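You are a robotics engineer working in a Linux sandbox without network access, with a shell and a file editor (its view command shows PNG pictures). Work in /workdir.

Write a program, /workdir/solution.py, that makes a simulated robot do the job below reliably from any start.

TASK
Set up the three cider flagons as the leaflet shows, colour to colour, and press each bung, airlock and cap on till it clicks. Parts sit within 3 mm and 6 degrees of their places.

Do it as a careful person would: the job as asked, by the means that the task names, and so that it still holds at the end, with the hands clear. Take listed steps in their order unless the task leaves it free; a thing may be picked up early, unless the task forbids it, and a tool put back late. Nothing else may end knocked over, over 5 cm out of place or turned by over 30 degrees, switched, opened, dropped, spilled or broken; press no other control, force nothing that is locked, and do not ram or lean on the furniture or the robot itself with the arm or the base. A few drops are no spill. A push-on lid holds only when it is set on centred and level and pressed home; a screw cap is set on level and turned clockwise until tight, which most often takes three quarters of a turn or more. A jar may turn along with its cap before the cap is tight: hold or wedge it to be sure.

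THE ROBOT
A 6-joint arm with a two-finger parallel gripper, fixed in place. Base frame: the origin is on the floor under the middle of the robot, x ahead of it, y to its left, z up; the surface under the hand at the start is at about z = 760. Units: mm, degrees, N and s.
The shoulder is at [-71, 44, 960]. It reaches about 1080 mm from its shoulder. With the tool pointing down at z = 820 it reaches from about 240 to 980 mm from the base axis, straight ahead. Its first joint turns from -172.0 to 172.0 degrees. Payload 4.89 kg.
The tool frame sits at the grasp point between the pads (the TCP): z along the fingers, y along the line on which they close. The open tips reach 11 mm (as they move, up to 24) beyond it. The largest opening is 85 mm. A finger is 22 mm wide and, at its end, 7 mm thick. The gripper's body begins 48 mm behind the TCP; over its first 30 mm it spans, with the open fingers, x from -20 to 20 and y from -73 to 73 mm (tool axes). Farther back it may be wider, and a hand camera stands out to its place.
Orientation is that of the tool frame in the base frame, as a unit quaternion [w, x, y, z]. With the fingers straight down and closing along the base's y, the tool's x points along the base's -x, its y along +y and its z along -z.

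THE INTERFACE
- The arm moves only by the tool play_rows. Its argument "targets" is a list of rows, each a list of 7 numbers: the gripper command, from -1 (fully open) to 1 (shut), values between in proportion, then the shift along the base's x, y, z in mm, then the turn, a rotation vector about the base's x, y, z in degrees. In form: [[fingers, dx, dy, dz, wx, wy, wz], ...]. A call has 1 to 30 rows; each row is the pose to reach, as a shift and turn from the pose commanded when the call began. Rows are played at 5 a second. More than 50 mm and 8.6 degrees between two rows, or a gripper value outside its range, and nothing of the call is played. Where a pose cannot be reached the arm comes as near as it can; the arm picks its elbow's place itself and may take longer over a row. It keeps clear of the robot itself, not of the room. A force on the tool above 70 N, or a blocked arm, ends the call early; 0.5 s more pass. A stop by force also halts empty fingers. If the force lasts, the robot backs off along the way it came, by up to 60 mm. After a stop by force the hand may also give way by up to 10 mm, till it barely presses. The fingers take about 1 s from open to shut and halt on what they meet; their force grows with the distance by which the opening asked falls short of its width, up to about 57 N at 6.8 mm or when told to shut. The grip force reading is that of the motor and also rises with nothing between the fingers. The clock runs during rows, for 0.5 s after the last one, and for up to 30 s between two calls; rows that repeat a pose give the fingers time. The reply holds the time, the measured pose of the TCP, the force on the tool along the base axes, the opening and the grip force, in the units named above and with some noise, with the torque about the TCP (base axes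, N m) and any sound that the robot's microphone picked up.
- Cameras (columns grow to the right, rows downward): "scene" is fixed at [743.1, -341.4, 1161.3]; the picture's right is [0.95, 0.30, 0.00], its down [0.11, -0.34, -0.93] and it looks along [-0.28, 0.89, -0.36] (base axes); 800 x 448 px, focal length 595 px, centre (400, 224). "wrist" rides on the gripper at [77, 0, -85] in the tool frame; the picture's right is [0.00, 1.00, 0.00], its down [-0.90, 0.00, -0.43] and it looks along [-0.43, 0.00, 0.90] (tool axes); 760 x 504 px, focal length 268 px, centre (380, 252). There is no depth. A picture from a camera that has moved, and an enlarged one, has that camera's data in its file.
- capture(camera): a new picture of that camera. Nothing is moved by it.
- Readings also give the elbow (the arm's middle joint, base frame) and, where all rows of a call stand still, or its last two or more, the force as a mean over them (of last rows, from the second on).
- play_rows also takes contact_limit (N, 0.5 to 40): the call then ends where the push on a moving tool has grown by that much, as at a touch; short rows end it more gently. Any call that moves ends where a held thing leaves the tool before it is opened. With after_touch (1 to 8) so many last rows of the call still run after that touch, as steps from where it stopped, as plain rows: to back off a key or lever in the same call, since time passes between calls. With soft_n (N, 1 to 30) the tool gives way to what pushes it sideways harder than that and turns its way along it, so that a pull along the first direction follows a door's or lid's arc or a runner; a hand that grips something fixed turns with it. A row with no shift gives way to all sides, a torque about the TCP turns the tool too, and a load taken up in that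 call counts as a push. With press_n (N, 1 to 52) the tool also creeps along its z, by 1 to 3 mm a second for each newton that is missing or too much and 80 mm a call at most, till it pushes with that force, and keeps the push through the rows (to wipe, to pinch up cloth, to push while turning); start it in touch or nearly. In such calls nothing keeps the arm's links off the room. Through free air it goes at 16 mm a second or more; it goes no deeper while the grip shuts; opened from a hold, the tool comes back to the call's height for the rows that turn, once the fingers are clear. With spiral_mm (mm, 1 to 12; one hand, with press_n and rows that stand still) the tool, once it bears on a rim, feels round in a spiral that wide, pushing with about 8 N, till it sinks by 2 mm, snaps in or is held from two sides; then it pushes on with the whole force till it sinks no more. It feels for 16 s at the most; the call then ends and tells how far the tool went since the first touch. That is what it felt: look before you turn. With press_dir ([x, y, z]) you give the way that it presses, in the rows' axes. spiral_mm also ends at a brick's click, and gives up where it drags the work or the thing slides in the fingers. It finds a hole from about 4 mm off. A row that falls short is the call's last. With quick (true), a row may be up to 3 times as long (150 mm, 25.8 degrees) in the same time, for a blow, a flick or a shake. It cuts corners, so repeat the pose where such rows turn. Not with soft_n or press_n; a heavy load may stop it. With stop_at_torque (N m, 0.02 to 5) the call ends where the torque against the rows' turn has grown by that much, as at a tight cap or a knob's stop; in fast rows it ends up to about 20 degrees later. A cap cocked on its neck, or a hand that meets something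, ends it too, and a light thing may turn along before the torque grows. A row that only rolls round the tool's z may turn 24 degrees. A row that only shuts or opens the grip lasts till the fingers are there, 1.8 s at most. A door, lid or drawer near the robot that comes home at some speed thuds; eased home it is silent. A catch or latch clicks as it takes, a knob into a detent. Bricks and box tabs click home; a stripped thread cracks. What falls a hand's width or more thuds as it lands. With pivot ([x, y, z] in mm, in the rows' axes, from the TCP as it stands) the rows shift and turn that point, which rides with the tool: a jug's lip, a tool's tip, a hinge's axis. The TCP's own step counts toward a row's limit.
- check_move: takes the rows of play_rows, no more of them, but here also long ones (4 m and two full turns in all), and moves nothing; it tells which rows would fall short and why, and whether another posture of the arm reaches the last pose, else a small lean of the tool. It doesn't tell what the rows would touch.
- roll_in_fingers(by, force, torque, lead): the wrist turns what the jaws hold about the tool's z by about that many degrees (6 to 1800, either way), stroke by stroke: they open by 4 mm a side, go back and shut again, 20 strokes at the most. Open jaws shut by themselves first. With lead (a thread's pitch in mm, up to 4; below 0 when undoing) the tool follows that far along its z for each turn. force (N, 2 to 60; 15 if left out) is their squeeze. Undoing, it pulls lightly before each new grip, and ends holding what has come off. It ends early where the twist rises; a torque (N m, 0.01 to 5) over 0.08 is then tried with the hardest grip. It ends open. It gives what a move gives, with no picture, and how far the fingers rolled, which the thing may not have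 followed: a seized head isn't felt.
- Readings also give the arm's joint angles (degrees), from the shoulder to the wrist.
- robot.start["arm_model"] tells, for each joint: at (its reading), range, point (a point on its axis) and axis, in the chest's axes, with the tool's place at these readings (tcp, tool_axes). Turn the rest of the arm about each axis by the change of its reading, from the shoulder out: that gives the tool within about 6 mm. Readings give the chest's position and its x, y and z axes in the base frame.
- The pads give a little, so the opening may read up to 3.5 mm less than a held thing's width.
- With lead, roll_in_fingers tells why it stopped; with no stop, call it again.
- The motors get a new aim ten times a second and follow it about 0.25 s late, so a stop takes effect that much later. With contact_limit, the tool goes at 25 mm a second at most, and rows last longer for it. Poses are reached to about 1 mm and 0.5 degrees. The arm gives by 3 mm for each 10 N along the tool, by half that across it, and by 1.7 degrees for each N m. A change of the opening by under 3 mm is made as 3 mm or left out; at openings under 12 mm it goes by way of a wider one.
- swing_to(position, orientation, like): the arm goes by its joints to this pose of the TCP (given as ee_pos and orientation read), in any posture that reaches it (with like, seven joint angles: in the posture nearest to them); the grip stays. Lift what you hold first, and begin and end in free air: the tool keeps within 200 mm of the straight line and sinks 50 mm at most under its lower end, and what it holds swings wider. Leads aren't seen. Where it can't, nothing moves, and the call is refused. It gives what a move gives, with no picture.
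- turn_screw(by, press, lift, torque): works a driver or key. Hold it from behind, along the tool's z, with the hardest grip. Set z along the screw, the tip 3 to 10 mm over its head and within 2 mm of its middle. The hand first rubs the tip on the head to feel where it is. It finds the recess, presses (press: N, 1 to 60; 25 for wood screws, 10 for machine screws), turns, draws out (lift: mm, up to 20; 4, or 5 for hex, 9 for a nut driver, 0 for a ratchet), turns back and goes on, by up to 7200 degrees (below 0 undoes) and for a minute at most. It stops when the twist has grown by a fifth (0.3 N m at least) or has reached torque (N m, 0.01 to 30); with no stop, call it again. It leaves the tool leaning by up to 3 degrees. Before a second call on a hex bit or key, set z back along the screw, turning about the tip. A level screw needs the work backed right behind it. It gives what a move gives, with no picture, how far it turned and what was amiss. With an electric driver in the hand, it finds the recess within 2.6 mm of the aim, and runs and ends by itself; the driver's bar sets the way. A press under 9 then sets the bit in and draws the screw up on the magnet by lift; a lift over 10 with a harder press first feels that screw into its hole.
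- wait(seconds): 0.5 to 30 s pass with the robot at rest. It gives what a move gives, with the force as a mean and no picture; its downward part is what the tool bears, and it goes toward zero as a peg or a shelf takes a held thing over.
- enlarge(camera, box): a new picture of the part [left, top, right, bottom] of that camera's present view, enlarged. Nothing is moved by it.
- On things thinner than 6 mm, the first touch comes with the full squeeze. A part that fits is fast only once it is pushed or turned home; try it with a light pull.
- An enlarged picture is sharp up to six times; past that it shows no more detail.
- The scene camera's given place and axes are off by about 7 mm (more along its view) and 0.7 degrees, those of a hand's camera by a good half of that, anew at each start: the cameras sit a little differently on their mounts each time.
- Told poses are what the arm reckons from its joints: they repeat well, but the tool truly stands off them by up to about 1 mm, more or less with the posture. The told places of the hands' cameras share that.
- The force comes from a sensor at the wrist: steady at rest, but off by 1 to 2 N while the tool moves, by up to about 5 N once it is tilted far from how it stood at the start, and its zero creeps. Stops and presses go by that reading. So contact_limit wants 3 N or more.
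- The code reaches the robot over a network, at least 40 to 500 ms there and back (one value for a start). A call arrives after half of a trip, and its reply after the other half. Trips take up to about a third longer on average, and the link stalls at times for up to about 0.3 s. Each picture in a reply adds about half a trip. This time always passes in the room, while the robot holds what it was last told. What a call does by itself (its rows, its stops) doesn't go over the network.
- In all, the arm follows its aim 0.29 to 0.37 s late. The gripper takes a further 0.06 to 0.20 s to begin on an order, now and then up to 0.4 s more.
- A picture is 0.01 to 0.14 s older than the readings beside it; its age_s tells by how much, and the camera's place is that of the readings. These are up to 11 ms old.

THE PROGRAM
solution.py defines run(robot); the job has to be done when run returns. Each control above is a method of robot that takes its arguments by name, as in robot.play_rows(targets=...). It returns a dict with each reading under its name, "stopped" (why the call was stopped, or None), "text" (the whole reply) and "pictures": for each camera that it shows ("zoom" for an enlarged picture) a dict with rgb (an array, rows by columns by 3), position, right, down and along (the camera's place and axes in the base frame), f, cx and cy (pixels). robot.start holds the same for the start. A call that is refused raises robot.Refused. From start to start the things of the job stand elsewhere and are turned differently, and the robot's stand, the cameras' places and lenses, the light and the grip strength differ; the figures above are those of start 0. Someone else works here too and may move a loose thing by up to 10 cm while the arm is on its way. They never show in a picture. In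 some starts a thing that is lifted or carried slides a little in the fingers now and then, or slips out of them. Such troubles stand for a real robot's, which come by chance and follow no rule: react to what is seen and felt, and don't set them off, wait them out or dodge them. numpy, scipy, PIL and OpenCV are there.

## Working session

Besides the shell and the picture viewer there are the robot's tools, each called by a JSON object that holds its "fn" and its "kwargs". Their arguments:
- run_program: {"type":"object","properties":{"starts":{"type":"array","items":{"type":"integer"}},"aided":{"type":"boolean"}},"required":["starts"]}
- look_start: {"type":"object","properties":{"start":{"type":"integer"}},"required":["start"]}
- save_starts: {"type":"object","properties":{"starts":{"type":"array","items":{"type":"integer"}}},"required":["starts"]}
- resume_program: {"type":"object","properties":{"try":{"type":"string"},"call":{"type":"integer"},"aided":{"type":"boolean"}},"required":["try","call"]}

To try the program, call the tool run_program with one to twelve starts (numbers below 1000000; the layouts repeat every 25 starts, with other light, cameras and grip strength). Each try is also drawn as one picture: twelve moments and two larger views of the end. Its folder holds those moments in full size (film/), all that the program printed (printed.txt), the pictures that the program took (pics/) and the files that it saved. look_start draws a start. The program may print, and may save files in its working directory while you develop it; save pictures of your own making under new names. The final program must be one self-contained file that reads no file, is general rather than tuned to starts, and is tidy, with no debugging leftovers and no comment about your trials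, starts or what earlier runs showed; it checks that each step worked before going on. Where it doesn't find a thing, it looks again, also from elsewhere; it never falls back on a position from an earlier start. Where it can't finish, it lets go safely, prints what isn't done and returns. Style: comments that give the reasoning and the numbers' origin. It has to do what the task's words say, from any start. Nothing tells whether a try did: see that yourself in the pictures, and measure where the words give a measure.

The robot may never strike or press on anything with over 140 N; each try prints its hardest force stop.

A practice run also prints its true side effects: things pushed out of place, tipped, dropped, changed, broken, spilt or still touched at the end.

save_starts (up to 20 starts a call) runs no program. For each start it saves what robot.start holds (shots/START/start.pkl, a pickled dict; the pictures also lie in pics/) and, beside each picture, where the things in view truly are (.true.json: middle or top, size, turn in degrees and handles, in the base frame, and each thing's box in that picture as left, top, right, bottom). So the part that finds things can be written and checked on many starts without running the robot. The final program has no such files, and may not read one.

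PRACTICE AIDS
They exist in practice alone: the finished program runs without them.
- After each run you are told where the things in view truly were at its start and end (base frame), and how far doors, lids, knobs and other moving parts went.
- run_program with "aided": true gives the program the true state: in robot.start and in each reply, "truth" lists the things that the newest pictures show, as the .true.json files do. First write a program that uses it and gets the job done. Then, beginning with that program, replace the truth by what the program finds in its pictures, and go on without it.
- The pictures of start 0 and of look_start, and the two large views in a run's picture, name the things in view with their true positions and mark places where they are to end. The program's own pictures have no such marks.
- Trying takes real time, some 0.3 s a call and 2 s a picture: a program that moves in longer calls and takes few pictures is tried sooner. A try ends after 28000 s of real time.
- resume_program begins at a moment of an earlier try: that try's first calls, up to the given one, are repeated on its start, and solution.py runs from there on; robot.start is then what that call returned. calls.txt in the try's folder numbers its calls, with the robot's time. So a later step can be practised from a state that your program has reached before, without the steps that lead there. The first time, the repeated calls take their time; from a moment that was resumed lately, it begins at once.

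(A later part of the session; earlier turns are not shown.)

```bash
cd /workdir && cat src/h_job.py
```

```text
# ------------------------------------------------------------------------------------------
# The job
# ------------------------------------------------------------------------------------------

# A part that has found its way in rests under 3 mm above its seat; on the rim it is 8 mm or more.
SUNK = 5.0
# Only a bung may meet its catch well before that, 7 to 8.5 mm up; its chamfer is 2 mm higher.
CAUGHT = {"flagon": SUNK, "bung": 10.3, "airlock": SUNK, "cap": SUNK}
SET_IN_PUSH = 6.0            # less than makes a part creep between the pads, which takes 10 N
HARDEST_PRESS = 55.0         # push fits take up to 45 N; the robot stops by itself at 70
# Where to feel for the way in, one try after the other: the chamfers catch about 1.5 mm.
FEELERS = [np.zeros(3)] * 2 + [1.8 * heading(a) for a in (0, 180, 90, 270)]
# Shut fingertips press on the middle; for the airlock's open cup they part, to bear on its rim.
PRESS_GAP = {"bung": 0, "airlock": 22, "cap": 0}
TRIES = 8                    # for each part
CHECKS = 5                   # looks at a stack, each of which may lead to turning it


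class Job(Handler):
    def __init__(self, robot):
        super().__init__(robot)
        self.tries, self.searches, self.parked = Counter(), Counter(), Counter()
        self.silent = Counter()      # (colour, kind): presses without a click since it was set in
        self.checks = Counter()      # colour: the looks that its stack still has coming
        self.handy = {}              # (colour, kind): where a part was when it was found easy to fit

    # -- choosing the next step

    def work(self):
        self.find_furniture()
        self.go_on()
        self.checks = Counter(dict.fromkeys(self.stacks, 1))       # a last round of all three
        self.go_on()

    def go_on(self):
        while True:
            try:
                if not self.next_step():
                    return
            except Trouble as trouble:
                print(f"Trying again: {trouble}")
                self.free_hand()

    def next_step(self):
        """Does what is most pressing. Returns False when nothing is left that can be done."""
        for colour in self.stacks:
            if self.checks[colour]:
                self.checks[colour] -= 1
                self.check_stack(colour)
                return True
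        # A set goes no further than its first part that has been given up.
        wanted = [key for colour in COLOURS for key in takewhile(
            lambda key: self.tries[key] < TRIES,
            [(colour, kind) for kind in KINDS if (colour, kind) not in self.home])]
        if not wanted:
            return False
        due = min(wanted, key=lambda key: (KINDS.index(key[1]), self.tries[key] // 3))
        # A part that is not due yet may come to light as the table empties, or be in the way.
        lost = [key for key in wanted if key not in self.loose
                and (key == due or self.searches[key] < 2 + self.tries[due])]
        if lost:
            self.tries[due] += due in lost
            self.look_for(lost, due)
        elif awkward := [key for key in wanted if key in self.loose and self.is_awkward(key)]:
            key = min(awkward, key=lambda key: self.parked[key])
            self.parked[key] += 1
            self.park(key)
        else:
            self.tries[due] += 1
            self.set_up(due)
        return True

    def look_for(self, lost, due):
        self.searches.update(lost)
        self.search(max(self.searches[key] for key in lost) - 1)
        self.searches = Counter({key: self.searches[key] for key in self.missing()})
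        colour, kind = due
        if due in self.missing() and kind != "flagon":
            # The survey covers only the table, and a part that slipped may have fallen into its seat.
            self.loose[due] = Thing(kind, colour, self.seat(*due))
            self.inspect(due)

    def is_on_seat(self, part):
        return -4 < self.proud(part) < CAUGHT[part.kind]

    def relief_at_turn_of(self, part):
        """The room as it will be when the part's turn has come, at its fullest."""
        rank = KINDS.index(part.kind)
        stacks = [Thing("flagon", colour, self.seat(colour, "flagon"), stack_shape(count))
                  for colour in COLOURS if (count := rank + (colour != part.colour))]
        later = [other for other in self.loose.values()
                 if other is not part and KINDS.index(other.kind) >= rank]
        return self.table.relief(self.fixed + stacks + later)

    def plan_seating(self, part, relief, limit=30.0):
        def before_leaflet(tool):                      # its drawings have the parts' own colours
            return 0.7 * max(0.0, tool[1][:, 0] @ heading(self.front))
        return plan_transfer(self.kinematics, part, self.seat(*part.key), relief, limit,
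                             (None, before_leaflet))

    # -- laying awkward parts aside

    def is_awkward(self, key):
        """Whether a small part lies in a flagon's way, or will be hard to fit from where it lies."""
        part = self.loose[key]
        if (part.kind == "flagon" or self.parked[key] >= 5 or self.is_on_seat(part)
                or np.linalg.norm(self.handy.get(key, np.inf) - part.middle) < 5):
            return False
        wells = [self.seat(colour, "flagon")[0] for colour in COLOURS if colour not in self.stacks]
        if any(np.hypot(*(part.corners - well)[:, :2].T).min() < WELL_RADIUS + 7 for well in wells):
            return True
        # A grasp that costs under 11 has 2 mm or more to spare all round.
        if not self.plan_seating(part, self.relief_at_turn_of(part), 30.0 if self.parked[key] else 11.0):
            return True
        self.handy[key] = part.middle
        return False

    def plan_parking(self, part):
        """A pose on the mat from which the part is easy to fit, and the transfer to it, or None."""
        # Airlocks only rest safely on their side, and a part on its head takes two quarter turns.
        lying = part.kind == "airlock" or angle_between(part.axis, UP) > 125
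        relief, later = self.table.relief(self.things(part)), self.relief_at_turn_of(part)
        best, least = None, 45.0
        for spot in islice(self.free_spots(part), 4):
            for goal in resting_poses(part.kind, spot, lying):
                onward = self.plan_seating(part.at(goal), later, min(least, 16.0))
                there = onward and plan_transfer(self.kinematics, part, goal, relief,
                                                 min(least - onward.cost - 0.5, 30.0))
                if there:
                    best, least = (goal, there), there.cost + onward.cost
            if best:
                break
        return best

    def park(self, key):
        """Lays a part on a free spot; where the fingers have no room for that, its nearest neighbour."""
        part = self.inspect(key)
        plan = self.plan_parking(part)
        if not plan:
            near = {other: np.linalg.norm(self.loose[other].middle - part.middle) - self.loose[other].size
                    for other in self.loose if other != key}
            for other in sorted((other for other in near if near[other] < 100), key=near.get):
                if self.plan_parking(self.loose[other]):
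                    part = self.inspect(other)
                    plan = self.plan_parking(part)
                    break
        if not plan:
            raise Trouble(f"there is no room to take hold of the {part}")
        goal, transfer = plan
        self.arm.busy_with = part.colour
        self.take(part, transfer)
        self.lay_down(goal, transfer.leave, transfer.leave_opening)

    # -- fitting

    def has_clicked(self, part):
        return self.arm.clicks[part.colour] >= KINDS.index(part.kind)

    def set_up(self, key):
        colour, kind = key
        self.arm.busy_with = colour
        part = self.inspect(key)
        if not self.is_on_seat(part) or (self.silent[key] >= 2 and not self.has_clicked(part)):
            self.silent[key] = 0
            self.set_in(part)
            part = self.loose[key]
        if kind == "flagon":
            pose = self.seat(*key)[0], turn(UP * heading_of(part.pose[1][:, 0]))
        else:
            pose = self.stacks[colour].pose
            self.silent[key] += 1
            self.press(part)
            if kind == "bung":
                self.turn_home(part)
            if not self.has_clicked(part):
                raise Trouble(f"the {part} has not clicked")
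        del self.loose[key]
        self.home.add(key)
        self.stacks[colour] = Thing("flagon", colour, pose, stack_shape(KINDS.index(kind) + 1))
        self.checks[colour] = CHECKS

    def set_in(self, part):
        """Takes a part, feels for the way into its seat, and leaves it there."""
        transfer = self.plan_seating(part, self.table.relief(self.things(part)))
        if not transfer:
            self.handy.pop(part.key, None)
            raise Trouble(f"no grasp brings the {part} to its place")
        self.take(part, transfer)
        arm, planned, opening = self.arm, transfer.leave, transfer.leave_opening
        for feeler in FEELERS:
            planned, opening = self.carry(self.seat(*part.key), planned, opening)
            if part.colour in self.stacks:
                # Seen from the same spot as the held part, the arm's own error drops out.
                stack = self.stacks[part.colour]
                stack.freedom = np.array([1.0, 1.0, 0.0, 0.0, 0.0, 0.0])
                held = self.held.at(compose(arm.pose, self.held.pose))
                fit([stack], [self.look(stack)], [held, *self.things(stack)], reaches=(2, 1.5))
            seat = shifted(self.seat(*part.key), feeler)
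            tool = self.tool_for(seat, planned)
            proud = self.lower(tool, MOUTH[part.kind] - SEATED[part.kind] + 6, SET_IN_PUSH)
            for _ in range(3):
                if proud > SUNK:                       # rocking under a push frees a part on a chamfer
                    self.move([twisted(shifted(arm.aim, -3 * UP), seat[0], a) for a in (0, -6, 0, 6, 0, 0)])
                    proud = self.sink(tool[0][2], SET_IN_PUSH)
            if -6 < proud < CAUGHT[part.kind]:
                if proud > SUNK:                       # left alone so high up, it would tip
                    self.push(part, tool, 35.0)
                return self.release(opening)
            self.move([shifted(tool, HOVER[part.kind] * UP)], step=15.0, rest=2)
            if proud <= -6:
                self.checks[part.colour] = CHECKS
                raise Trouble(f"the {part} met nothing at its place")
        raise Trouble(f"the {part} does not find its way in")

    def push(self, part, tool, hardest):
        """Pushes on, by 5 N a step, till the part clicks, the push has grown by `hardest`,
        or the tool is 5 mm under the pose that it has when the part is home."""
        arm = self.arm
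        limit = arm.force[2] + hardest
        while not self.has_clicked(part) and arm.force[2] < limit and arm.pose[0][2] > tool[0][2] - 5:
            if arm.follow([shifted(arm.aim, -5 * GIVE * UP)], step=1.25, rest=1):
                return

    def press(self, part):
        """Presses a part that is on its seat straight down with the fingertips; in the grip it would
        slide. A light touch before and after tells how high it stands."""
        gap, above = PRESS_GAP[part.kind], CAUGHT[part.kind] + 10
        tool = self.hand_at(part, LENGTH[part.kind], gap, 11)
        self.go(shifted(tool, above * UP))
        self.arm.open_to(gap)
        proud = self.lower(tool, above, 4.0)
        at_bottom = part.kind == "bung" and proud < 2.5
        if -4 < proud < CAUGHT[part.kind] + 3 and not at_bottom and not self.has_clicked(part):
            self.push(part, tool, HARDEST_PRESS - 4.0)
            proud = self.lower(tool, 8.0 + max(proud, 0.0), 4.0)
        self.move([shifted(tool, (above + 15) * UP)], step=8.0)
        if proud <= -4:
            del self.loose[part.key]
            raise Trouble(f"the {part} is not on its flagon")
        if proud > 3.5:
            raise Trouble(f"the {part} stands {proud:.0f} mm above its place")

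    def turn_home(self, bung):
        """A bung's catch takes only within 18 degrees of each quarter turn, which doesn't show; in
        between, it sinks in without a click. So it is pressed down with a twist till it clicks,
        on to the end of the catch's play (8 degrees past the middle), and back to the middle."""
        centre, since_click = self.seat(*bung.key)[0], 0
        with self.gripping(bung, -96):
            # 8 N also keep the flagon from turning along.
            self.move([shifted(self.arm.aim, -8 * GIVE * UP)], step=1.0)
            for _ in range(32):
                self.twist(centre, -3)
                since_click = (since_click + 3) * self.has_clicked(bung)
                if since_click > 18 + 8:
                    return self.twist(centre, 8 + 2)   # 2 degrees are the grip's own spring
        raise Trouble(f"the {bung} has not clicked")

    def astray(self, colour):
        """By how much a stack's label is turned from the front."""
        return wrap(heading_of(self.stacks[colour].pose[1][:, 0]) - self.front)

    def check_stack(self, colour):
        """Looks at a stack, and turns it by its neck if the label has strayed."""
        stack = self.inspect_stack(colour)
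        # Of the 6 degrees allowed, more than half are left for error. Under an airlock the neck is
        # out of reach, but the straight presses from then on don't turn it.
        if abs(self.astray(colour)) <= 2.5 or (colour, "airlock") in self.home or not self.checks[colour]:
            self.checks[colour] = 0
            return
        angle = np.clip(-self.astray(colour), -90, 90)
        with self.gripping(stack, angle):
            self.twist(stack.pose[0], angle)
        stack.pose = twisted(stack.pose, stack.pose[0], angle)

    def withdraw(self):
        """Takes the empty hand high over the table, clear of everything."""
        self.free_hand()
        if self.fixed:
            with suppress(Trouble):
                self.face(self.middle, 15, 480, lambda side: 0.0)

    def report(self):
        undone = [f"the {colour} {kind} is not in place" for kind in KINDS for colour in COLOURS
                  if (colour, kind) not in self.home]
        undone += [f"the {colour} flagon's label is {abs(self.astray(colour)):.0f} degrees off"
                   for colour in self.stacks if abs(self.astray(colour)) > 6]
        print(f"Not done: {'; '.join(undone)}." if undone else "All three flagons are set up.")


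def run(robot):
    job = Job(robot)
    try:
        job.work()
    except (Trouble, robot.Refused) as trouble:
        print(f"Stopped: {trouble}")
    job.withdraw()
    job.report()
```

```bash
cd /workdir && cat src/g_hand.py
```

```text
# ------------------------------------------------------------------------------------------
# Handling
# ------------------------------------------------------------------------------------------

# By how much the opening asked falls short of the width. 4 to 5 mm give about 25 N, which holds
# thin plastic without harm; rubber gives way and needs 12 mm for that. The full flagon gets all.
SQUEEZE = {"flagon": 12.0, "bung": 12.0, "airlock": 5.0, "cap": 4.5}
GIVE = 0.5               # mm by which the arm and the pads yield to each newton of push


def is_near(a, b):
    """Whether two tool poses are so alike that the room found for one does for the other."""
    return np.linalg.norm(a[0] - b[0]) < 5 and np.linalg.norm(rotvec(a[1] @ b[1].T)) < 8


def resting_poses(kind, spot, lying):
    if not lying:
        return [(spot, np.eye(3))]
    return [(spot + RADIUS[kind] * UP - LENGTH[kind] / 2 * axis, axes_about(axis))
            for axis in map(heading, range(0, 360, 45))]


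class Handler(Bench):
    """Taking, carrying, setting down and turning."""

    def close_on(self, part, tool, width, opening):
        """Goes the last straight stretch to a part and grips it; backs off if that fails."""
        arm = self.arm
        self.move([backed_off(tool, BACK_OFF)], rest=1)
        miss = backed_off(tool, BACK_OFF)[0] - arm.pose[0]
        stop = arm.follow([shifted(tool, miss)], step=4.0, contact_limit=5.0)
        if stop and np.linalg.norm(arm.pose[0] - tool[0]) > 2.5:
            self.release(opening)
            raise Trouble(f"the fingers met something on their way to the {part}")
        arm.open_to(width - SQUEEZE[part.kind])
        if not arm.grips or arm.gap > width + 3:
            gap = arm.gap
            self.release(opening)
            raise Trouble(f"the fingers shut to {gap:.0f} mm on the {part}")

    def release(self, opening):
        """Takes any push off, opens and backs off. A held part is noted where it is left."""
        arm = self.arm
        yielded = arm.pose[0][2] - arm.aim[0][2]
        if yielded > 1:
            arm.follow([shifted(arm.aim, yielded * UP)], step=2.0)
        if self.held:
            part, self.held = self.held.at(compose(arm.pose, self.held.pose)), None
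            self.loose[part.key], part.freedom = part, LOOSE
        arm.open_to(opening)
        self.move([backed_off(arm.aim, BACK_OFF)], step=10.0)

    def take(self, part, transfer):
        arm = self.arm
        arm.open_to(transfer.take_opening)
        self.go(backed_off(transfer.take, BACK_OFF))
        empty = arm.force[2]
        # A last look, for the part may have been moved while the arm was on its way.
        view, others = self.look(part), self.things(part)
        seen = part.at(part.pose)
        seen.freedom = np.minimum(part.freedom, [2.0, 2.0, 0.5, 1.0, 1.0, 2.0])
        refit(seen, [view], others, 4)
        if support(seen, [view], others)[0] < 0.3 or np.linalg.norm(seen.middle - part.middle) > 3:
            raise Trouble(f"the {part} is no longer where it was seen")
        tool = compose(seen.pose, compose(inverse(part.pose), transfer.take))
        self.close_on(part, tool, transfer.width, transfer.take_opening)
        # The flat pads bring the part's axis midway between them, unless it is taken end to end.
        point, axes = compose(inverse(arm.pose), seen.pose)
        if abs(axes[1, 2]) < 0.5:
            squared = shortest_turn(axes[:, 2], unit(axes[:, 2] * [1, 0, 1])) @ axes
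            pinch = UP * np.mean(GRIPPED[part.kind][:2])
            point, axes = (point + axes @ pinch) * [1, 0, 1] - squared @ pinch, squared
        self.held = self.loose.pop(part.key).at((point, axes))
        self.move([shifted(arm.aim, 12 * UP)], step=4.0, rest=2)
        # A small part weighs next to nothing; one that brings 4 N along has a flagon hanging on it.
        if part.kind != "flagon" and empty - arm.force[2] > 4:
            self.move([shifted(arm.aim, -12 * UP)], step=4.0)
            self.release(transfer.take_opening)
            if self.proud(part) < 3:
                arm.clicks[part.colour] = KINDS.index(part.kind)
            raise Trouble(f"the {part} holds fast")
        self.move([shifted(arm.aim, (HOVER[part.kind] - 12) * UP)], step=15.0, rest=2)
        self.look_at_held()

    def tool_for(self, goal, planned):
        """The tool's pose near the planned one that puts the held part's axis on the goal's."""
        axes = shortest_turn(planned[1] @ self.held.axis, goal[1][:, 2]) @ planned[1]
        return goal[0] - axes @ self.held.pose[0], axes

    def ways_to_leave(self, goal, like):
        """The (cost, tool pose, opening) with which the part, as it is held, can be left at the goal.
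        They cost the more, the further the tool is turned from the pose `like`."""
        width = max(round(self.arm.gap), GRIPPED[self.held.kind][2])       # rubber springs back
        ways = holds(self.kinematics, Grasp(inverse(self.held.pose), width, 0.0), goal,
                     self.table.relief(self.things()), 30.0)
        return [(cost + np.linalg.norm(rotvec(tool[1] @ like[1].T)) / 45, tool, opening)
                for cost, tool, opening in ways.values()]

    def carry(self, goal, planned, opening):
        """Takes the held part over the goal, and plans anew if it has slid in the fingers.
        Returns the tool's pose and the opening with which to leave it."""
        for _ in range(4):
            if not is_near(self.tool_for(goal, planned), planned):
                ways = self.ways_to_leave(goal, planned)
                if not ways:
                    break
                _, planned, opening = min(ways, key=itemgetter(0))
            self.go(shifted(self.tool_for(goal, planned), HOVER[self.held.kind] * UP))
            self.look_at_held()
            if is_near(self.tool_for(goal, planned), planned):
                return planned, opening
        raise Trouble(f"the {self.held} has slid too far in the fingers")

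    def lower(self, tool, above, push):
        """Takes the tool to so far above a pose and lets it sink from there."""
        over = shifted(tool, above * UP)
        self.move([shifted(tool, UP * max(above, self.arm.aim[0][2] - tool[0][2])), over], step=15.0, rest=2)
        self.arm.home_in(over)
        return self.sink(tool[0][2], push)

    def sink(self, height, push):
        """Lowers the tool till it bears with that push, to 8 mm under a height at the most.
        Returns how far above that height it has come to rest."""
        arm = self.arm
        way = arm.aim[0][2] - height + 8 + GIVE * push
        arm.follow([shifted(arm.aim, -way * UP)], step=2.0, contact_limit=push)
        self.check_grip()
        return arm.pose[0][2] - height

    def twist(self, centre, degrees):
        """Turns the hand about the vertical through a point, gently: 15 degrees a second."""
        count = int(np.ceil(abs(degrees) / 3))
        self.move([twisted(self.arm.aim, centre, degrees * (i + 1) / count) for i in range(count)])

    def free_spots(self, part):
        """Spots on the mat with room for the hand, the roomiest first."""
        plan, level = self.table.coarse, self.table.level
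        stacks = [Thing("flagon", colour, self.seat(colour, "flagon"), stack_shape(4)) for colour in COLOURS]
        heights = self.table.relief(self.things(part) + stacks).grown[0][::plan.cell, ::plan.cell] - level
        low, tall = (plan.cell * ndimage.distance_transform_edt(heights < h) for h in (3, 60))
        points = plan.points(level)
        reach = np.hypot(*(points - self.kinematics.base)[..., :2].T).T
        # Far from low things and farther from tall ones, near the tray, and well within reach.
        worth = (np.minimum(low, 80) + 0.4 * np.minimum(tall, 170)
                 - 0.05 * np.linalg.norm(points - self.middle, axis=2)
                 - 0.3 * np.maximum(np.abs(reach - 600) - 180, 0))
        worth[low < part.size + 12] = -np.inf
        while worth.max() > -np.inf:
            spot = points[np.unravel_index(np.argmax(worth), worth.shape)]
            worth[np.linalg.norm(points - spot, axis=2) < 70] = -np.inf
            yield spot

    def lay_down(self, goal, planned, opening):
        planned, opening = self.carry(goal, planned, opening)
        self.lower(self.tool_for(goal, planned), 25.0, 4.0)
        self.release(opening)

    def put_aside(self):
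        """Lays the held part on a free spot, upright or on its side, as far as it rests that way."""
        kind = self.held.kind
        for spot in islice(self.free_spots(self.held), 4):
            ways = [(*way, goal) for lying in (False, True) if kind != ("flagon" if lying else "airlock")
                    for goal in resting_poses(kind, spot, lying)
                    for way in self.ways_to_leave(goal, self.arm.aim)]
            if ways:
                _, tool, opening, goal = min(ways, key=itemgetter(0))
                return self.lay_down(goal, tool, opening)

    def put_down(self):
        """Sets the held part down just as it is held, on a free spot if the arm gets to one."""
        with suppress(Trouble):
            self.go(*((spot + 170 * UP, self.arm.aim[1]) for spot in islice(self.free_spots(self.held), 6)))
        self.sink(self.table.level, 4.0)
        self.release(self.arm.gap + 12)

    def free_hand(self):
        for way in (self.put_aside, self.put_down):
            if self.held and self.arm.grips:
                with suppress(Trouble):
                    way()
        self.held = None

    def hand_at(self, part, height, gap, aside, sweep=0.0):
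        """The handiest tool pose with the fingertips at a height along a part that is on its seat, and
        with room to turn about it by `sweep` degrees. Far out the hand has to lean; then the
        tips' lower edge is at that height, and the axis passes `aside` mm from their middle."""
        point = self.seat(*part.key)[0] + height * UP
        relief = self.table.relief(self.things(part, self.stacks[part.colour]))
        gaps = gap + 16, round(self.arm.opening)
        found = [(np.inf, None)]
        for lean, yaw in product((0, 15, -15, 30, -30), range(0, 360, 15)):
            axes = tool_down(yaw, lean)
            tool = (point + (11 - aside) * abs(axes[2, 0]) * UP
                    - axes @ [-aside * np.sign(lean), 0, tip_reach(gap)], axes)
            stops = [(shifted(twisted(tool, point, angle), above * UP), opening)
                     for angle in np.linspace(0, sweep, 7) for above, opening in zip((0, 50), gaps)]
            joints = [self.kinematics.joints(pose) for pose, _ in stops]
            # The last joint can't go all the way round.
            if all(q is not None for q in joints) and np.ptp([q[5] for q in joints]) < 180:
                cost = abs(lean) / 7.5 + self.effort(tool) / 2
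                if cost < min(found, key=itemgetter(0))[0]:
                    found.append((cost + tightness(self.kinematics, relief, stops), tool))
        tool = min(found, key=itemgetter(0))[1]
        if tool is None:
            raise Trouble(f"the hand has no room at the {part}")
        return tool

    @contextmanager
    def gripping(self, part, sweep):
        """Holds a part that is on its seat, with room to turn it by `sweep` degrees."""
        low, _, width, _ = GRIPPED[part.kind]
        tool = self.hand_at(part, low + 2.5, width, 5, sweep)
        self.go(backed_off(tool, BACK_OFF))
        self.arm.open_to(width + 16)
        self.close_on(part, tool, width, width + 16)
        try:
            yield
        finally:
            self.release(width + 16)
```

```bash
cd /workdir && cat src/a_base.py src/b_shapes.py
```

```text
from collections import Counter
from contextlib import contextmanager, suppress
from copy import copy
from functools import cache
from itertools import combinations, islice, pairwise, permutations, product, takewhile
from operator import itemgetter
from typing import NamedTuple

import cv2
import numpy as np
from scipy import ndimage
from scipy.spatial import ConvexHull
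from scipy.spatial.transform import Rotation

# ------------------------------------------------------------------------------------------
# Small geometry. Lengths are mm, angles degrees, forces N. A pose is a pair (point, axes).
# ------------------------------------------------------------------------------------------

UP = np.array([0.0, 0.0, 1.0])


class Trouble(Exception):
    """A step did not work; the message says what was seen or felt."""


def unit(v):
    return np.asarray(v, float) / np.linalg.norm(v)


def turn(rotvec):
    return Rotation.from_rotvec(np.asarray(rotvec, float), degrees=True).as_matrix()


def rotvec(matrix):
    return Rotation.from_matrix(matrix).as_rotvec(degrees=True)


def heading(degrees):
    return np.array([np.cos(np.radians(degrees)), np.sin(np.radians(degrees)), 0.0])


def heading_of(v):
    return np.degrees(np.arctan2(v[1], v[0]))


def wrap(degrees):
    return (degrees + 180.0) % 360.0 - 180.0


def angle_between(a, b):
    return np.degrees(np.arctan2(np.linalg.norm(np.cross(a, b)), np.dot(a, b)))


def axes_about(axis):
    """Right-handed axes (as columns) whose third is the given direction."""
    first = unit(np.cross(axis, UP if abs(axis[2]) < 0.9 else [0.0, 1.0, 0.0]))
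    return np.column_stack([first, np.cross(axis, first), axis])


def shortest_turn(a, b):
    """The least rotation that takes direction a to direction b."""
    normal = np.cross(a, b)
    if np.linalg.norm(normal) < 1e-9:
        normal = axes_about(a)[:, 0]
    return turn(unit(normal) * angle_between(a, b))


def tool_down(yaw, lean=0.0):
    """Tool axes with the fingers down and the camera looking toward the heading `yaw`.
    A positive lean tips the hand toward that heading, which raises the camera."""
    return turn(UP * yaw) @ np.diag([-1.0, 1.0, -1.0]) @ turn([0.0, lean, 0.0])


def between(a, b, share):
    """The pose that share of the straight way from pose a to pose b."""
    return a[0] + share * (b[0] - a[0]), turn(share * rotvec(b[1] @ a[1].T)) @ a[1]


def shifted(pose, by):
    return pose[0] + by, pose[1]


def twisted(pose, centre, degrees, axis=UP):
    """The pose turned about an axis through a point."""
    spin = turn(axis * degrees)
    return centre + spin @ (pose[0] - centre), spin @ pose[1]


def compose(outer, inner):
    return outer[0] + outer[1] @ inner[0], outer[1] @ inner[1]


def inverse(pose):
    return -pose[1].T @ pose[0], pose[1].T


# ------------------------------------------------------------------------------------------
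# The arm
# ------------------------------------------------------------------------------------------

FULL_GAP = 85.0


def tip_reach(gap):
    """How far the fingertips stand out beyond the TCP: each finger swings on a 57 mm link,
    which gives the 11 mm (open) to 24 mm (nearly shut) of the gripper's description."""
    return 24.4 - 57.0 + np.sqrt(57.0 ** 2 - (gap / 2 - 5.4) ** 2)


class Kinematics:
    """Closed-form kinematics from robot.start["arm_model"], for planning only. All motion stays
    in the posture of the start (elbow up, wrist not flipped), so no singular pose is crossed."""

    def __init__(self, start):
        model = start["arm_model"]
        real = [0, 1, 3, 4, 5, 6]                      # the model's third joint is a dummy
        points = np.array(model["point"])[real] + start["chest position"]
        side = np.array(model["axis"][1])
        in_plane = points - np.outer((points - points[0]) @ side, side)
        self.base = points[0]
        self.upper = np.linalg.norm(in_plane[2] - in_plane[1])
        self.fore = np.linalg.norm(in_plane[3] - in_plane[2])
        self.side_shoulder, self.side_fore, _, self.side_wrist = (points[1:5] - points[0]) @ side
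        along, out = np.array(model["axis"][6]), -np.array(model["axis"][5])
        self.wrist = (points[5] - points[4]) @ out
        self.hand = (np.add(model["tcp"], start["chest position"]) - points[4]) @ along
        self.limits = np.array(model["range"])[real]
        # Stay 4 degrees inside the stops, 12 short of the stretched elbow and 18 from the
        # wrist's singular poses: near these, small steps of the tool need large ones of the joints.
        self.limits += [4.0, -4.0]
        self.limits[2, 0] = max(self.limits[2, 0], 12.0)
        self.limits[4] = [18.0, 162.0]

    def joints(self, pose, slack=0.0):
        """The six joint angles for a tool pose, or None where it is out of reach."""
        point, axes = pose
        along = axes[:, 2]
        centre = point - self.hand * along - self.base
        radius = np.hypot(centre[0], centre[1])
        if radius < self.side_wrist + 60:
            return None
        q1 = wrap(heading_of(centre) - np.degrees(np.arcsin(self.side_wrist / radius)))
        ahead = heading(q1)
        side = np.array([-ahead[1], ahead[0], 0.0])
        out = np.cross(along, side)
        q5 = np.degrees(np.arctan2(np.linalg.norm(out), along @ side))
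        out /= np.linalg.norm(out) + 1e-12
        wrist = centre - self.wrist * out
        r, z = wrist @ ahead, wrist[2]
        cosine = (r * r + z * z - self.upper ** 2 - self.fore ** 2) / (2 * self.upper * self.fore)
        if abs(cosine) > 1:
            return None
        bend = np.arccos(cosine)
        q2 = np.degrees(np.arctan2(r, z) - np.arctan2(self.fore * np.sin(bend),
                                                      self.upper + self.fore * cosine))
        q3 = np.degrees(bend)
        q4 = q2 + q3 + np.degrees(np.arctan2(out[2], out @ ahead))
        q6 = np.degrees(np.arctan2(axes[:, 0] @ np.cross(out, along), -axes[:, 0] @ out))
        q = np.array([q1, q2, q3, q4, q5, q6])
        inside = np.all(q >= self.limits[:, 0] - slack) and np.all(q <= self.limits[:, 1] + slack)
        return q if inside else None

    def _chain(self, q):
        s, c = np.sin(np.radians(q)), np.cos(np.radians(q))
        ahead, side = np.array([c[0], s[0], 0.0]), np.array([-s[0], c[0], 0.0])
        fore, rise = np.radians(q[1] + q[2]), np.radians(q[3] - q[1] - q[2])
        elbow = self.base + self.upper * (s[1] * ahead + c[1] * UP)
        wrist = elbow + self.fore * (np.sin(fore) * ahead + np.cos(fore) * UP)
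        out = np.cos(rise) * ahead + np.sin(rise) * UP
        along = c[4] * side - s[4] * np.cross(out, side)
        centre = wrist + self.side_wrist * side + self.wrist * out
        x = -c[5] * out + s[5] * np.cross(out, along)
        pose = centre + self.hand * along, np.column_stack([x, np.cross(along, x), along])
        return pose, side, elbow, wrist, out, centre

    def pose(self, q):
        return self._chain(q)[0]

    def balls(self, q):
        """The arm behind the gripper as balls (centres, radii), after the housings' outlines."""
        pose, side, elbow, wrist, out, centre = self._chain(q)
        along, bend = pose[1][:, 2], wrist + self.side_wrist * side
        links = [(self.base + self.side_shoulder * side, elbow + self.side_shoulder * side, 62, 7),
                 (elbow - 10 * side, elbow + (self.side_shoulder + 25) * side, 68, 4),
                 (elbow + self.side_fore * side, wrist + self.side_fore * side, 48, 10),
                 (wrist - 25 * side, bend, 50, 5),
                 (bend - 30 * out, centre, 50, 5),
                 (centre - 30 * along, centre + 80 * along, 48, 5)]
        centres = np.vstack([np.linspace(a, b, n) for a, b, _, n in links])
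        return centres, np.concatenate([np.full(n, float(r)) for _, _, r, n in links])


class Arm:
    """Absolute moves on top of play_rows, which counts from the pose last commanded."""

    def __init__(self, robot):
        self.robot = robot
        self.kinematics = Kinematics(robot.start)
        self.reading = robot.start
        self.aim = self.pose
        self.opening = FULL_GAP
        self.clicks = Counter()      # for each set of parts, how many of its fits are fast
        self.busy_with = None        # the set that sounds are put down to

    @property
    def pose(self):
        w, x, y, z = self.reading["orientation"]
        return np.array(self.reading["ee_pos"], float), Rotation.from_quat([x, y, z, w]).as_matrix()

    @property
    def gap(self):
        return self.reading["finger_gap"]

    @property
    def grips(self):
        return self.gap > self.opening + 1.2

    @property
    def force(self):
        return np.array(self.reading.get("mean force") or self.reading["force"], float)

    def listen(self, reply):
        """A fit snaps as it takes, and pops if it lets go again. Returns the reply."""
        for line in reply["text"].splitlines():
            if line.startswith("heard:"):
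                self.clicks[self.busy_with] += line.count("snap") + line.count("click") - line.count("pop")
        return reply

    def follow(self, poses, step=45.0, rest=0, **options):
        """Goes straight from pose to pose, `step` mm and 8 degrees a row at most, and stands
        still for `rest` rows. Returns why it was stopped, or None."""
        rows, last = [], self.aim
        for pose in poses:
            count = int(np.ceil(max(np.linalg.norm(pose[0] - last[0]) / step,
                                    np.linalg.norm(rotvec(pose[1] @ last[1].T)) / 8.0, 1e-6)))
            rows += [between(last, pose, (i + 1) / count) for i in range(count)]
            last = pose
        rows += [last] * rest
        fingers = float(np.clip(1 - 2 * self.opening / FULL_GAP, -1, 1))
        while rows:
            # 20 rows keep a call's turn under 180 degrees; the still rows stay with the last call.
            count = 20 if len(rows) > 20 + rest else len(rows)
            part, rows = rows[:count], rows[count:]
            targets = [[fingers, *(p - self.aim[0]).tolist(), *rotvec(r @ self.aim[1].T).tolist()]
                       for p, r in part]
            self.reading = self.listen(self.robot.play_rows(targets=targets, **options))
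            if self.reading["stopped"]:
                self.aim = self.pose                   # a stop makes the pose reached the aim
                return self.reading["stopped"]
            self.aim = part[-1]
        return None

    def rest(self, rows=3):
        return self.follow([], rest=rows)

    def open_to(self, opening):
        self.opening = float(np.clip(opening, 0, FULL_GAP))
        self.rest(3)

    def home_in(self, pose):
        """Takes out what the arm misses its aim by, beyond the half millimetre of its own friction."""
        miss = pose[0] - self.pose[0]
        if np.linalg.norm(miss[:2]) > 0.6:
            self.follow([shifted(self.aim, 0.7 * miss)], rest=1)


# ------------------------------------------------------------------------------------------
# Shapes. Each thing is a few convex pieces with a paint. The same pieces are matched to the
# pictures and used to keep the hand clear. The sizes were measured in enlarged pictures.
# ------------------------------------------------------------------------------------------

COLOURS = ("red", "yellow", "blue")
KINDS = ("flagon", "bung", "airlock", "cap")           # in the leaflet's order

# Turned parts, as (paint, [(height above the lower end, radius), ...]); "own" is the set's colour.
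PROFILES = {
    "flagon": [("stone", [(0, 38), (4, 42), (73, 42)]),
               ("own", [(73, 42), (85, 42), (91.3, 39), (115, 17)]),
               ("own", [(115, 17), (135, 17)])],
    "bung": [("own", [(0, 8.5), (2, 10), (13, 10)]),
             ("own", [(13, 15.5), (26, 15.5)])],
    "airlock": [("own", [(0, 3), (3, 4.5), (22, 4.5)]),
                ("own", [(22, 10), (27, 16), (34, 16)]),
                ("white", [(34, 16), (70, 16)])],               # the clear cup looks pale
    "cap": [("own", [(0, 20), (12, 20), (13, 19)])],
}
LENGTH = {kind: pieces[-1][1][-1][0] for kind, pieces in PROFILES.items()}
RADIUS = {kind: max(r for _, rings in pieces for _, r in rings) for kind, pieces in PROFILES.items()}

# Each part's cylinder for the pads: from, to (mm along it), its width, and spots to aim at.
GRIPPED = {"flagon": (115, 135, 34, (125, 128)), "bung": (13, 26, 31, (20, 23)),
           "airlock": (27, 70, 32, (42, 54)), "cap": (0, 13, 40, (7.5, 10))}

# The tray's own axes: x along the wells, y away from the ledge with the colour labels.
TRAY_TOP, WELL_FLOOR, WELL_RADIUS, WELL_PITCH = 20.0, 6.0, 43.0, 108.0

# The height of each part's lower end above the mat when it is home, and when it just meets
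# what takes it. The plug and the stem go in all the way, the cap's skirt takes 8.5 mm of the cup.
SEATED = {"flagon": WELL_FLOOR, "bung": 128.0, "airlock": 132.0, "cap": 193.5}
MOUTH = {"flagon": TRAY_TOP, "bung": 141.0, "airlock": 154.0, "cap": 202.0}


class Piece:
    def __init__(self, paint, points):
        self.paint = paint
        self.points = np.array(points, float)
        self.hull = ConvexHull(self.points)
        self.faces = np.unique(self.hull.equations.round(4), axis=0)

    def entry(self, origin, rays):
        """At what multiple of each ray it enters the piece; inf for a miss."""
        room = -origin @ self.faces[:, :3].T - self.faces[:, 3]
        rate = rays @ self.faces[:, :3].T + 1e-9
        crossing = room / rate
        enter = np.where(rate < 0, crossing, 0.0).max(axis=1)
        leave = np.where(rate > 0, crossing, np.inf).min(axis=1)
        return np.where(enter < leave, enter, np.inf)

    def skin(self, spacing):
        """Points all over the surface, about `spacing` apart, with all corners among them."""
        points = []
        for a, b, c in self.points[self.hull.simplices]:
            n = int(2 * max(np.linalg.norm(e) for e in (b - a, c - b, a - c)) / spacing) + 1
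            i, j = np.triu_indices(n + 1)
            points.append(a + np.outer(i, b - a) / n + np.outer(n - j, c - a) / n)
        points = np.vstack(points)
        _, first = np.unique(np.round(points / spacing), axis=0, return_index=True)
        return np.vstack([self.points[self.hull.vertices], points[first]])


def turned(paint, rings, at=(0.0, 0.0), sides=36):
    rim = np.array([heading(360 * i / sides) for i in range(sides)])
    return Piece(paint, np.vstack([r * rim + [*at, s] for s, r in rings]))


def block(paint, xs, ys, zs):
    return Piece(paint, [(x, y, z) for x in xs for y in ys for z in zs])


SHAPES = {kind: [turned(*piece) for piece in pieces] for kind, pieces in PROFILES.items()}
SHAPES["tray"] = [block("wood", (-165, 165), (-58, 58), (0, TRAY_TOP)),
                  block("wood", (-165, 165), (-80, -58), (0, 6))]
SHAPES["stand"] = [block("wood", (-21, 21), (-80, 80), (0, 7))] + [
    turned("wood", [(7, 13), (30, 13)], at=(0, y), sides=16) for y in (-55, 0, 55)]
# The leaflet is a board that leans back on a strut; its origin is the middle of its foot line.
SHAPES["leaflet"] = [Piece("white", [(x, y, z) for x in (-210, 210)
                                     for y, z in ((0, 6), (3, 0), (152, 265), (156, 263))]),
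                     Piece("strut", [(x, y, z) for x in (-210, 210)
                                     for y, z in ((3, 0), (156, 263), (193, 0))])]
SHAPES["label"] = [block("own", (-34, 34), (-8.5, 8.5), (0, 0.2))]


@cache
def stack_shape(count):
    """A flagon with the parts that are home on it: the first `count` kinds."""
    return [Piece(piece.paint, piece.points + UP * (SEATED[kind] - WELL_FLOOR))
            for kind in KINDS[:count] for piece in SHAPES[kind]]


@cache
def hand_shape(gap):
    """The gripper in the tool's axes, after its description and its pictures."""
    half, tip = gap / 2, tip_reach(gap)
    pieces = []
    for side in (-1, 1):
        outlines = [(11, [(half, tip), (half + 7, tip), (half, tip - 7), (half + 7, tip - 7)]),
                    (11, [(half, tip - 6.5), (half + 14.5, tip - 6.5),
                          (half, tip - 37.5), (half + 14.5, tip - 37.5)]),
                    (14, [(half + 2, tip - 30), (half + 16, tip - 30), (half + 31, tip - 43),
                          (half + 31, tip - 56), (half + 1, tip - 50)]),
                    (20, [(half + 1, tip - 38), (half + 14, tip - 38), (half + 31, tip - 50),
                          (70, -73), (70, -95), (8, -95)])]
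        pieces += [Piece("hand", [(x, side * y, z) for x in (-width, width) for y, z in outline])
                   for width, outline in outlines]
    return pieces + [block("hand", (-20, 20), (-30, 30), (-80, -48)),           # palm
                     turned("hand", [(-165, 39), (-78, 39)], sides=12),         # body
                     block("hand", (-53, -31), (-14, 14), (-122, -83)),         # cable box
                     block("camera", (30, 97), (-15, 15), (-125, -84))]         # camera on its bracket


# How freely a thing may move in a fit: the spread of its shifts (mm) and turns (degrees).
STANDING = np.array([30.0, 30.0, 0.0, 0.0, 0.0, 10.0])
LOOSE = np.array([20.0, 20.0, 6.0, 10.0, 10.0, 10.0])
IN_FINGERS = np.array([2.0, 0.5, 2.0, 0.5, 3.0, 0.5])       # in the tool's axes


class Thing:
    """A shape at a pose. A part's point is the middle of its lower end, its third axis points
    to its upper end, and a flagon's first axis points through the middle of its label."""

    def __init__(self, kind, colour, pose, pieces=None):
        self.kind, self.colour, self.pose = kind, colour, pose
        self.pieces = pieces or SHAPES[kind]
        self.freedom = STANDING
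        corners = np.vstack([piece.points for piece in self.pieces])
        self.local_middle = (corners.min(axis=0) + corners.max(axis=0)) / 2
        self.size = np.linalg.norm(corners - self.local_middle, axis=1).max()

    def __str__(self):
        return f"{self.colour} {self.kind}" if self.colour else self.kind

    @property
    def key(self):
        return self.colour, self.kind

    @property
    def corners(self):
        return self.world(np.vstack([piece.points for piece in self.pieces]))

    @property
    def axis(self):
        return self.pose[1][:, 2]

    @property
    def middle(self):
        return self.world(self.local_middle)

    def at(self, pose):
        other = copy(self)
        other.pose = pose
        return other

    def world(self, local):
        return self.pose[0] + np.asarray(local, float) @ self.pose[1].T

    def local(self, world):
        return (world - self.pose[0]) @ self.pose[1]

    def paint(self, piece):
        return self.colour if piece.paint == "own" else piece.paint
```

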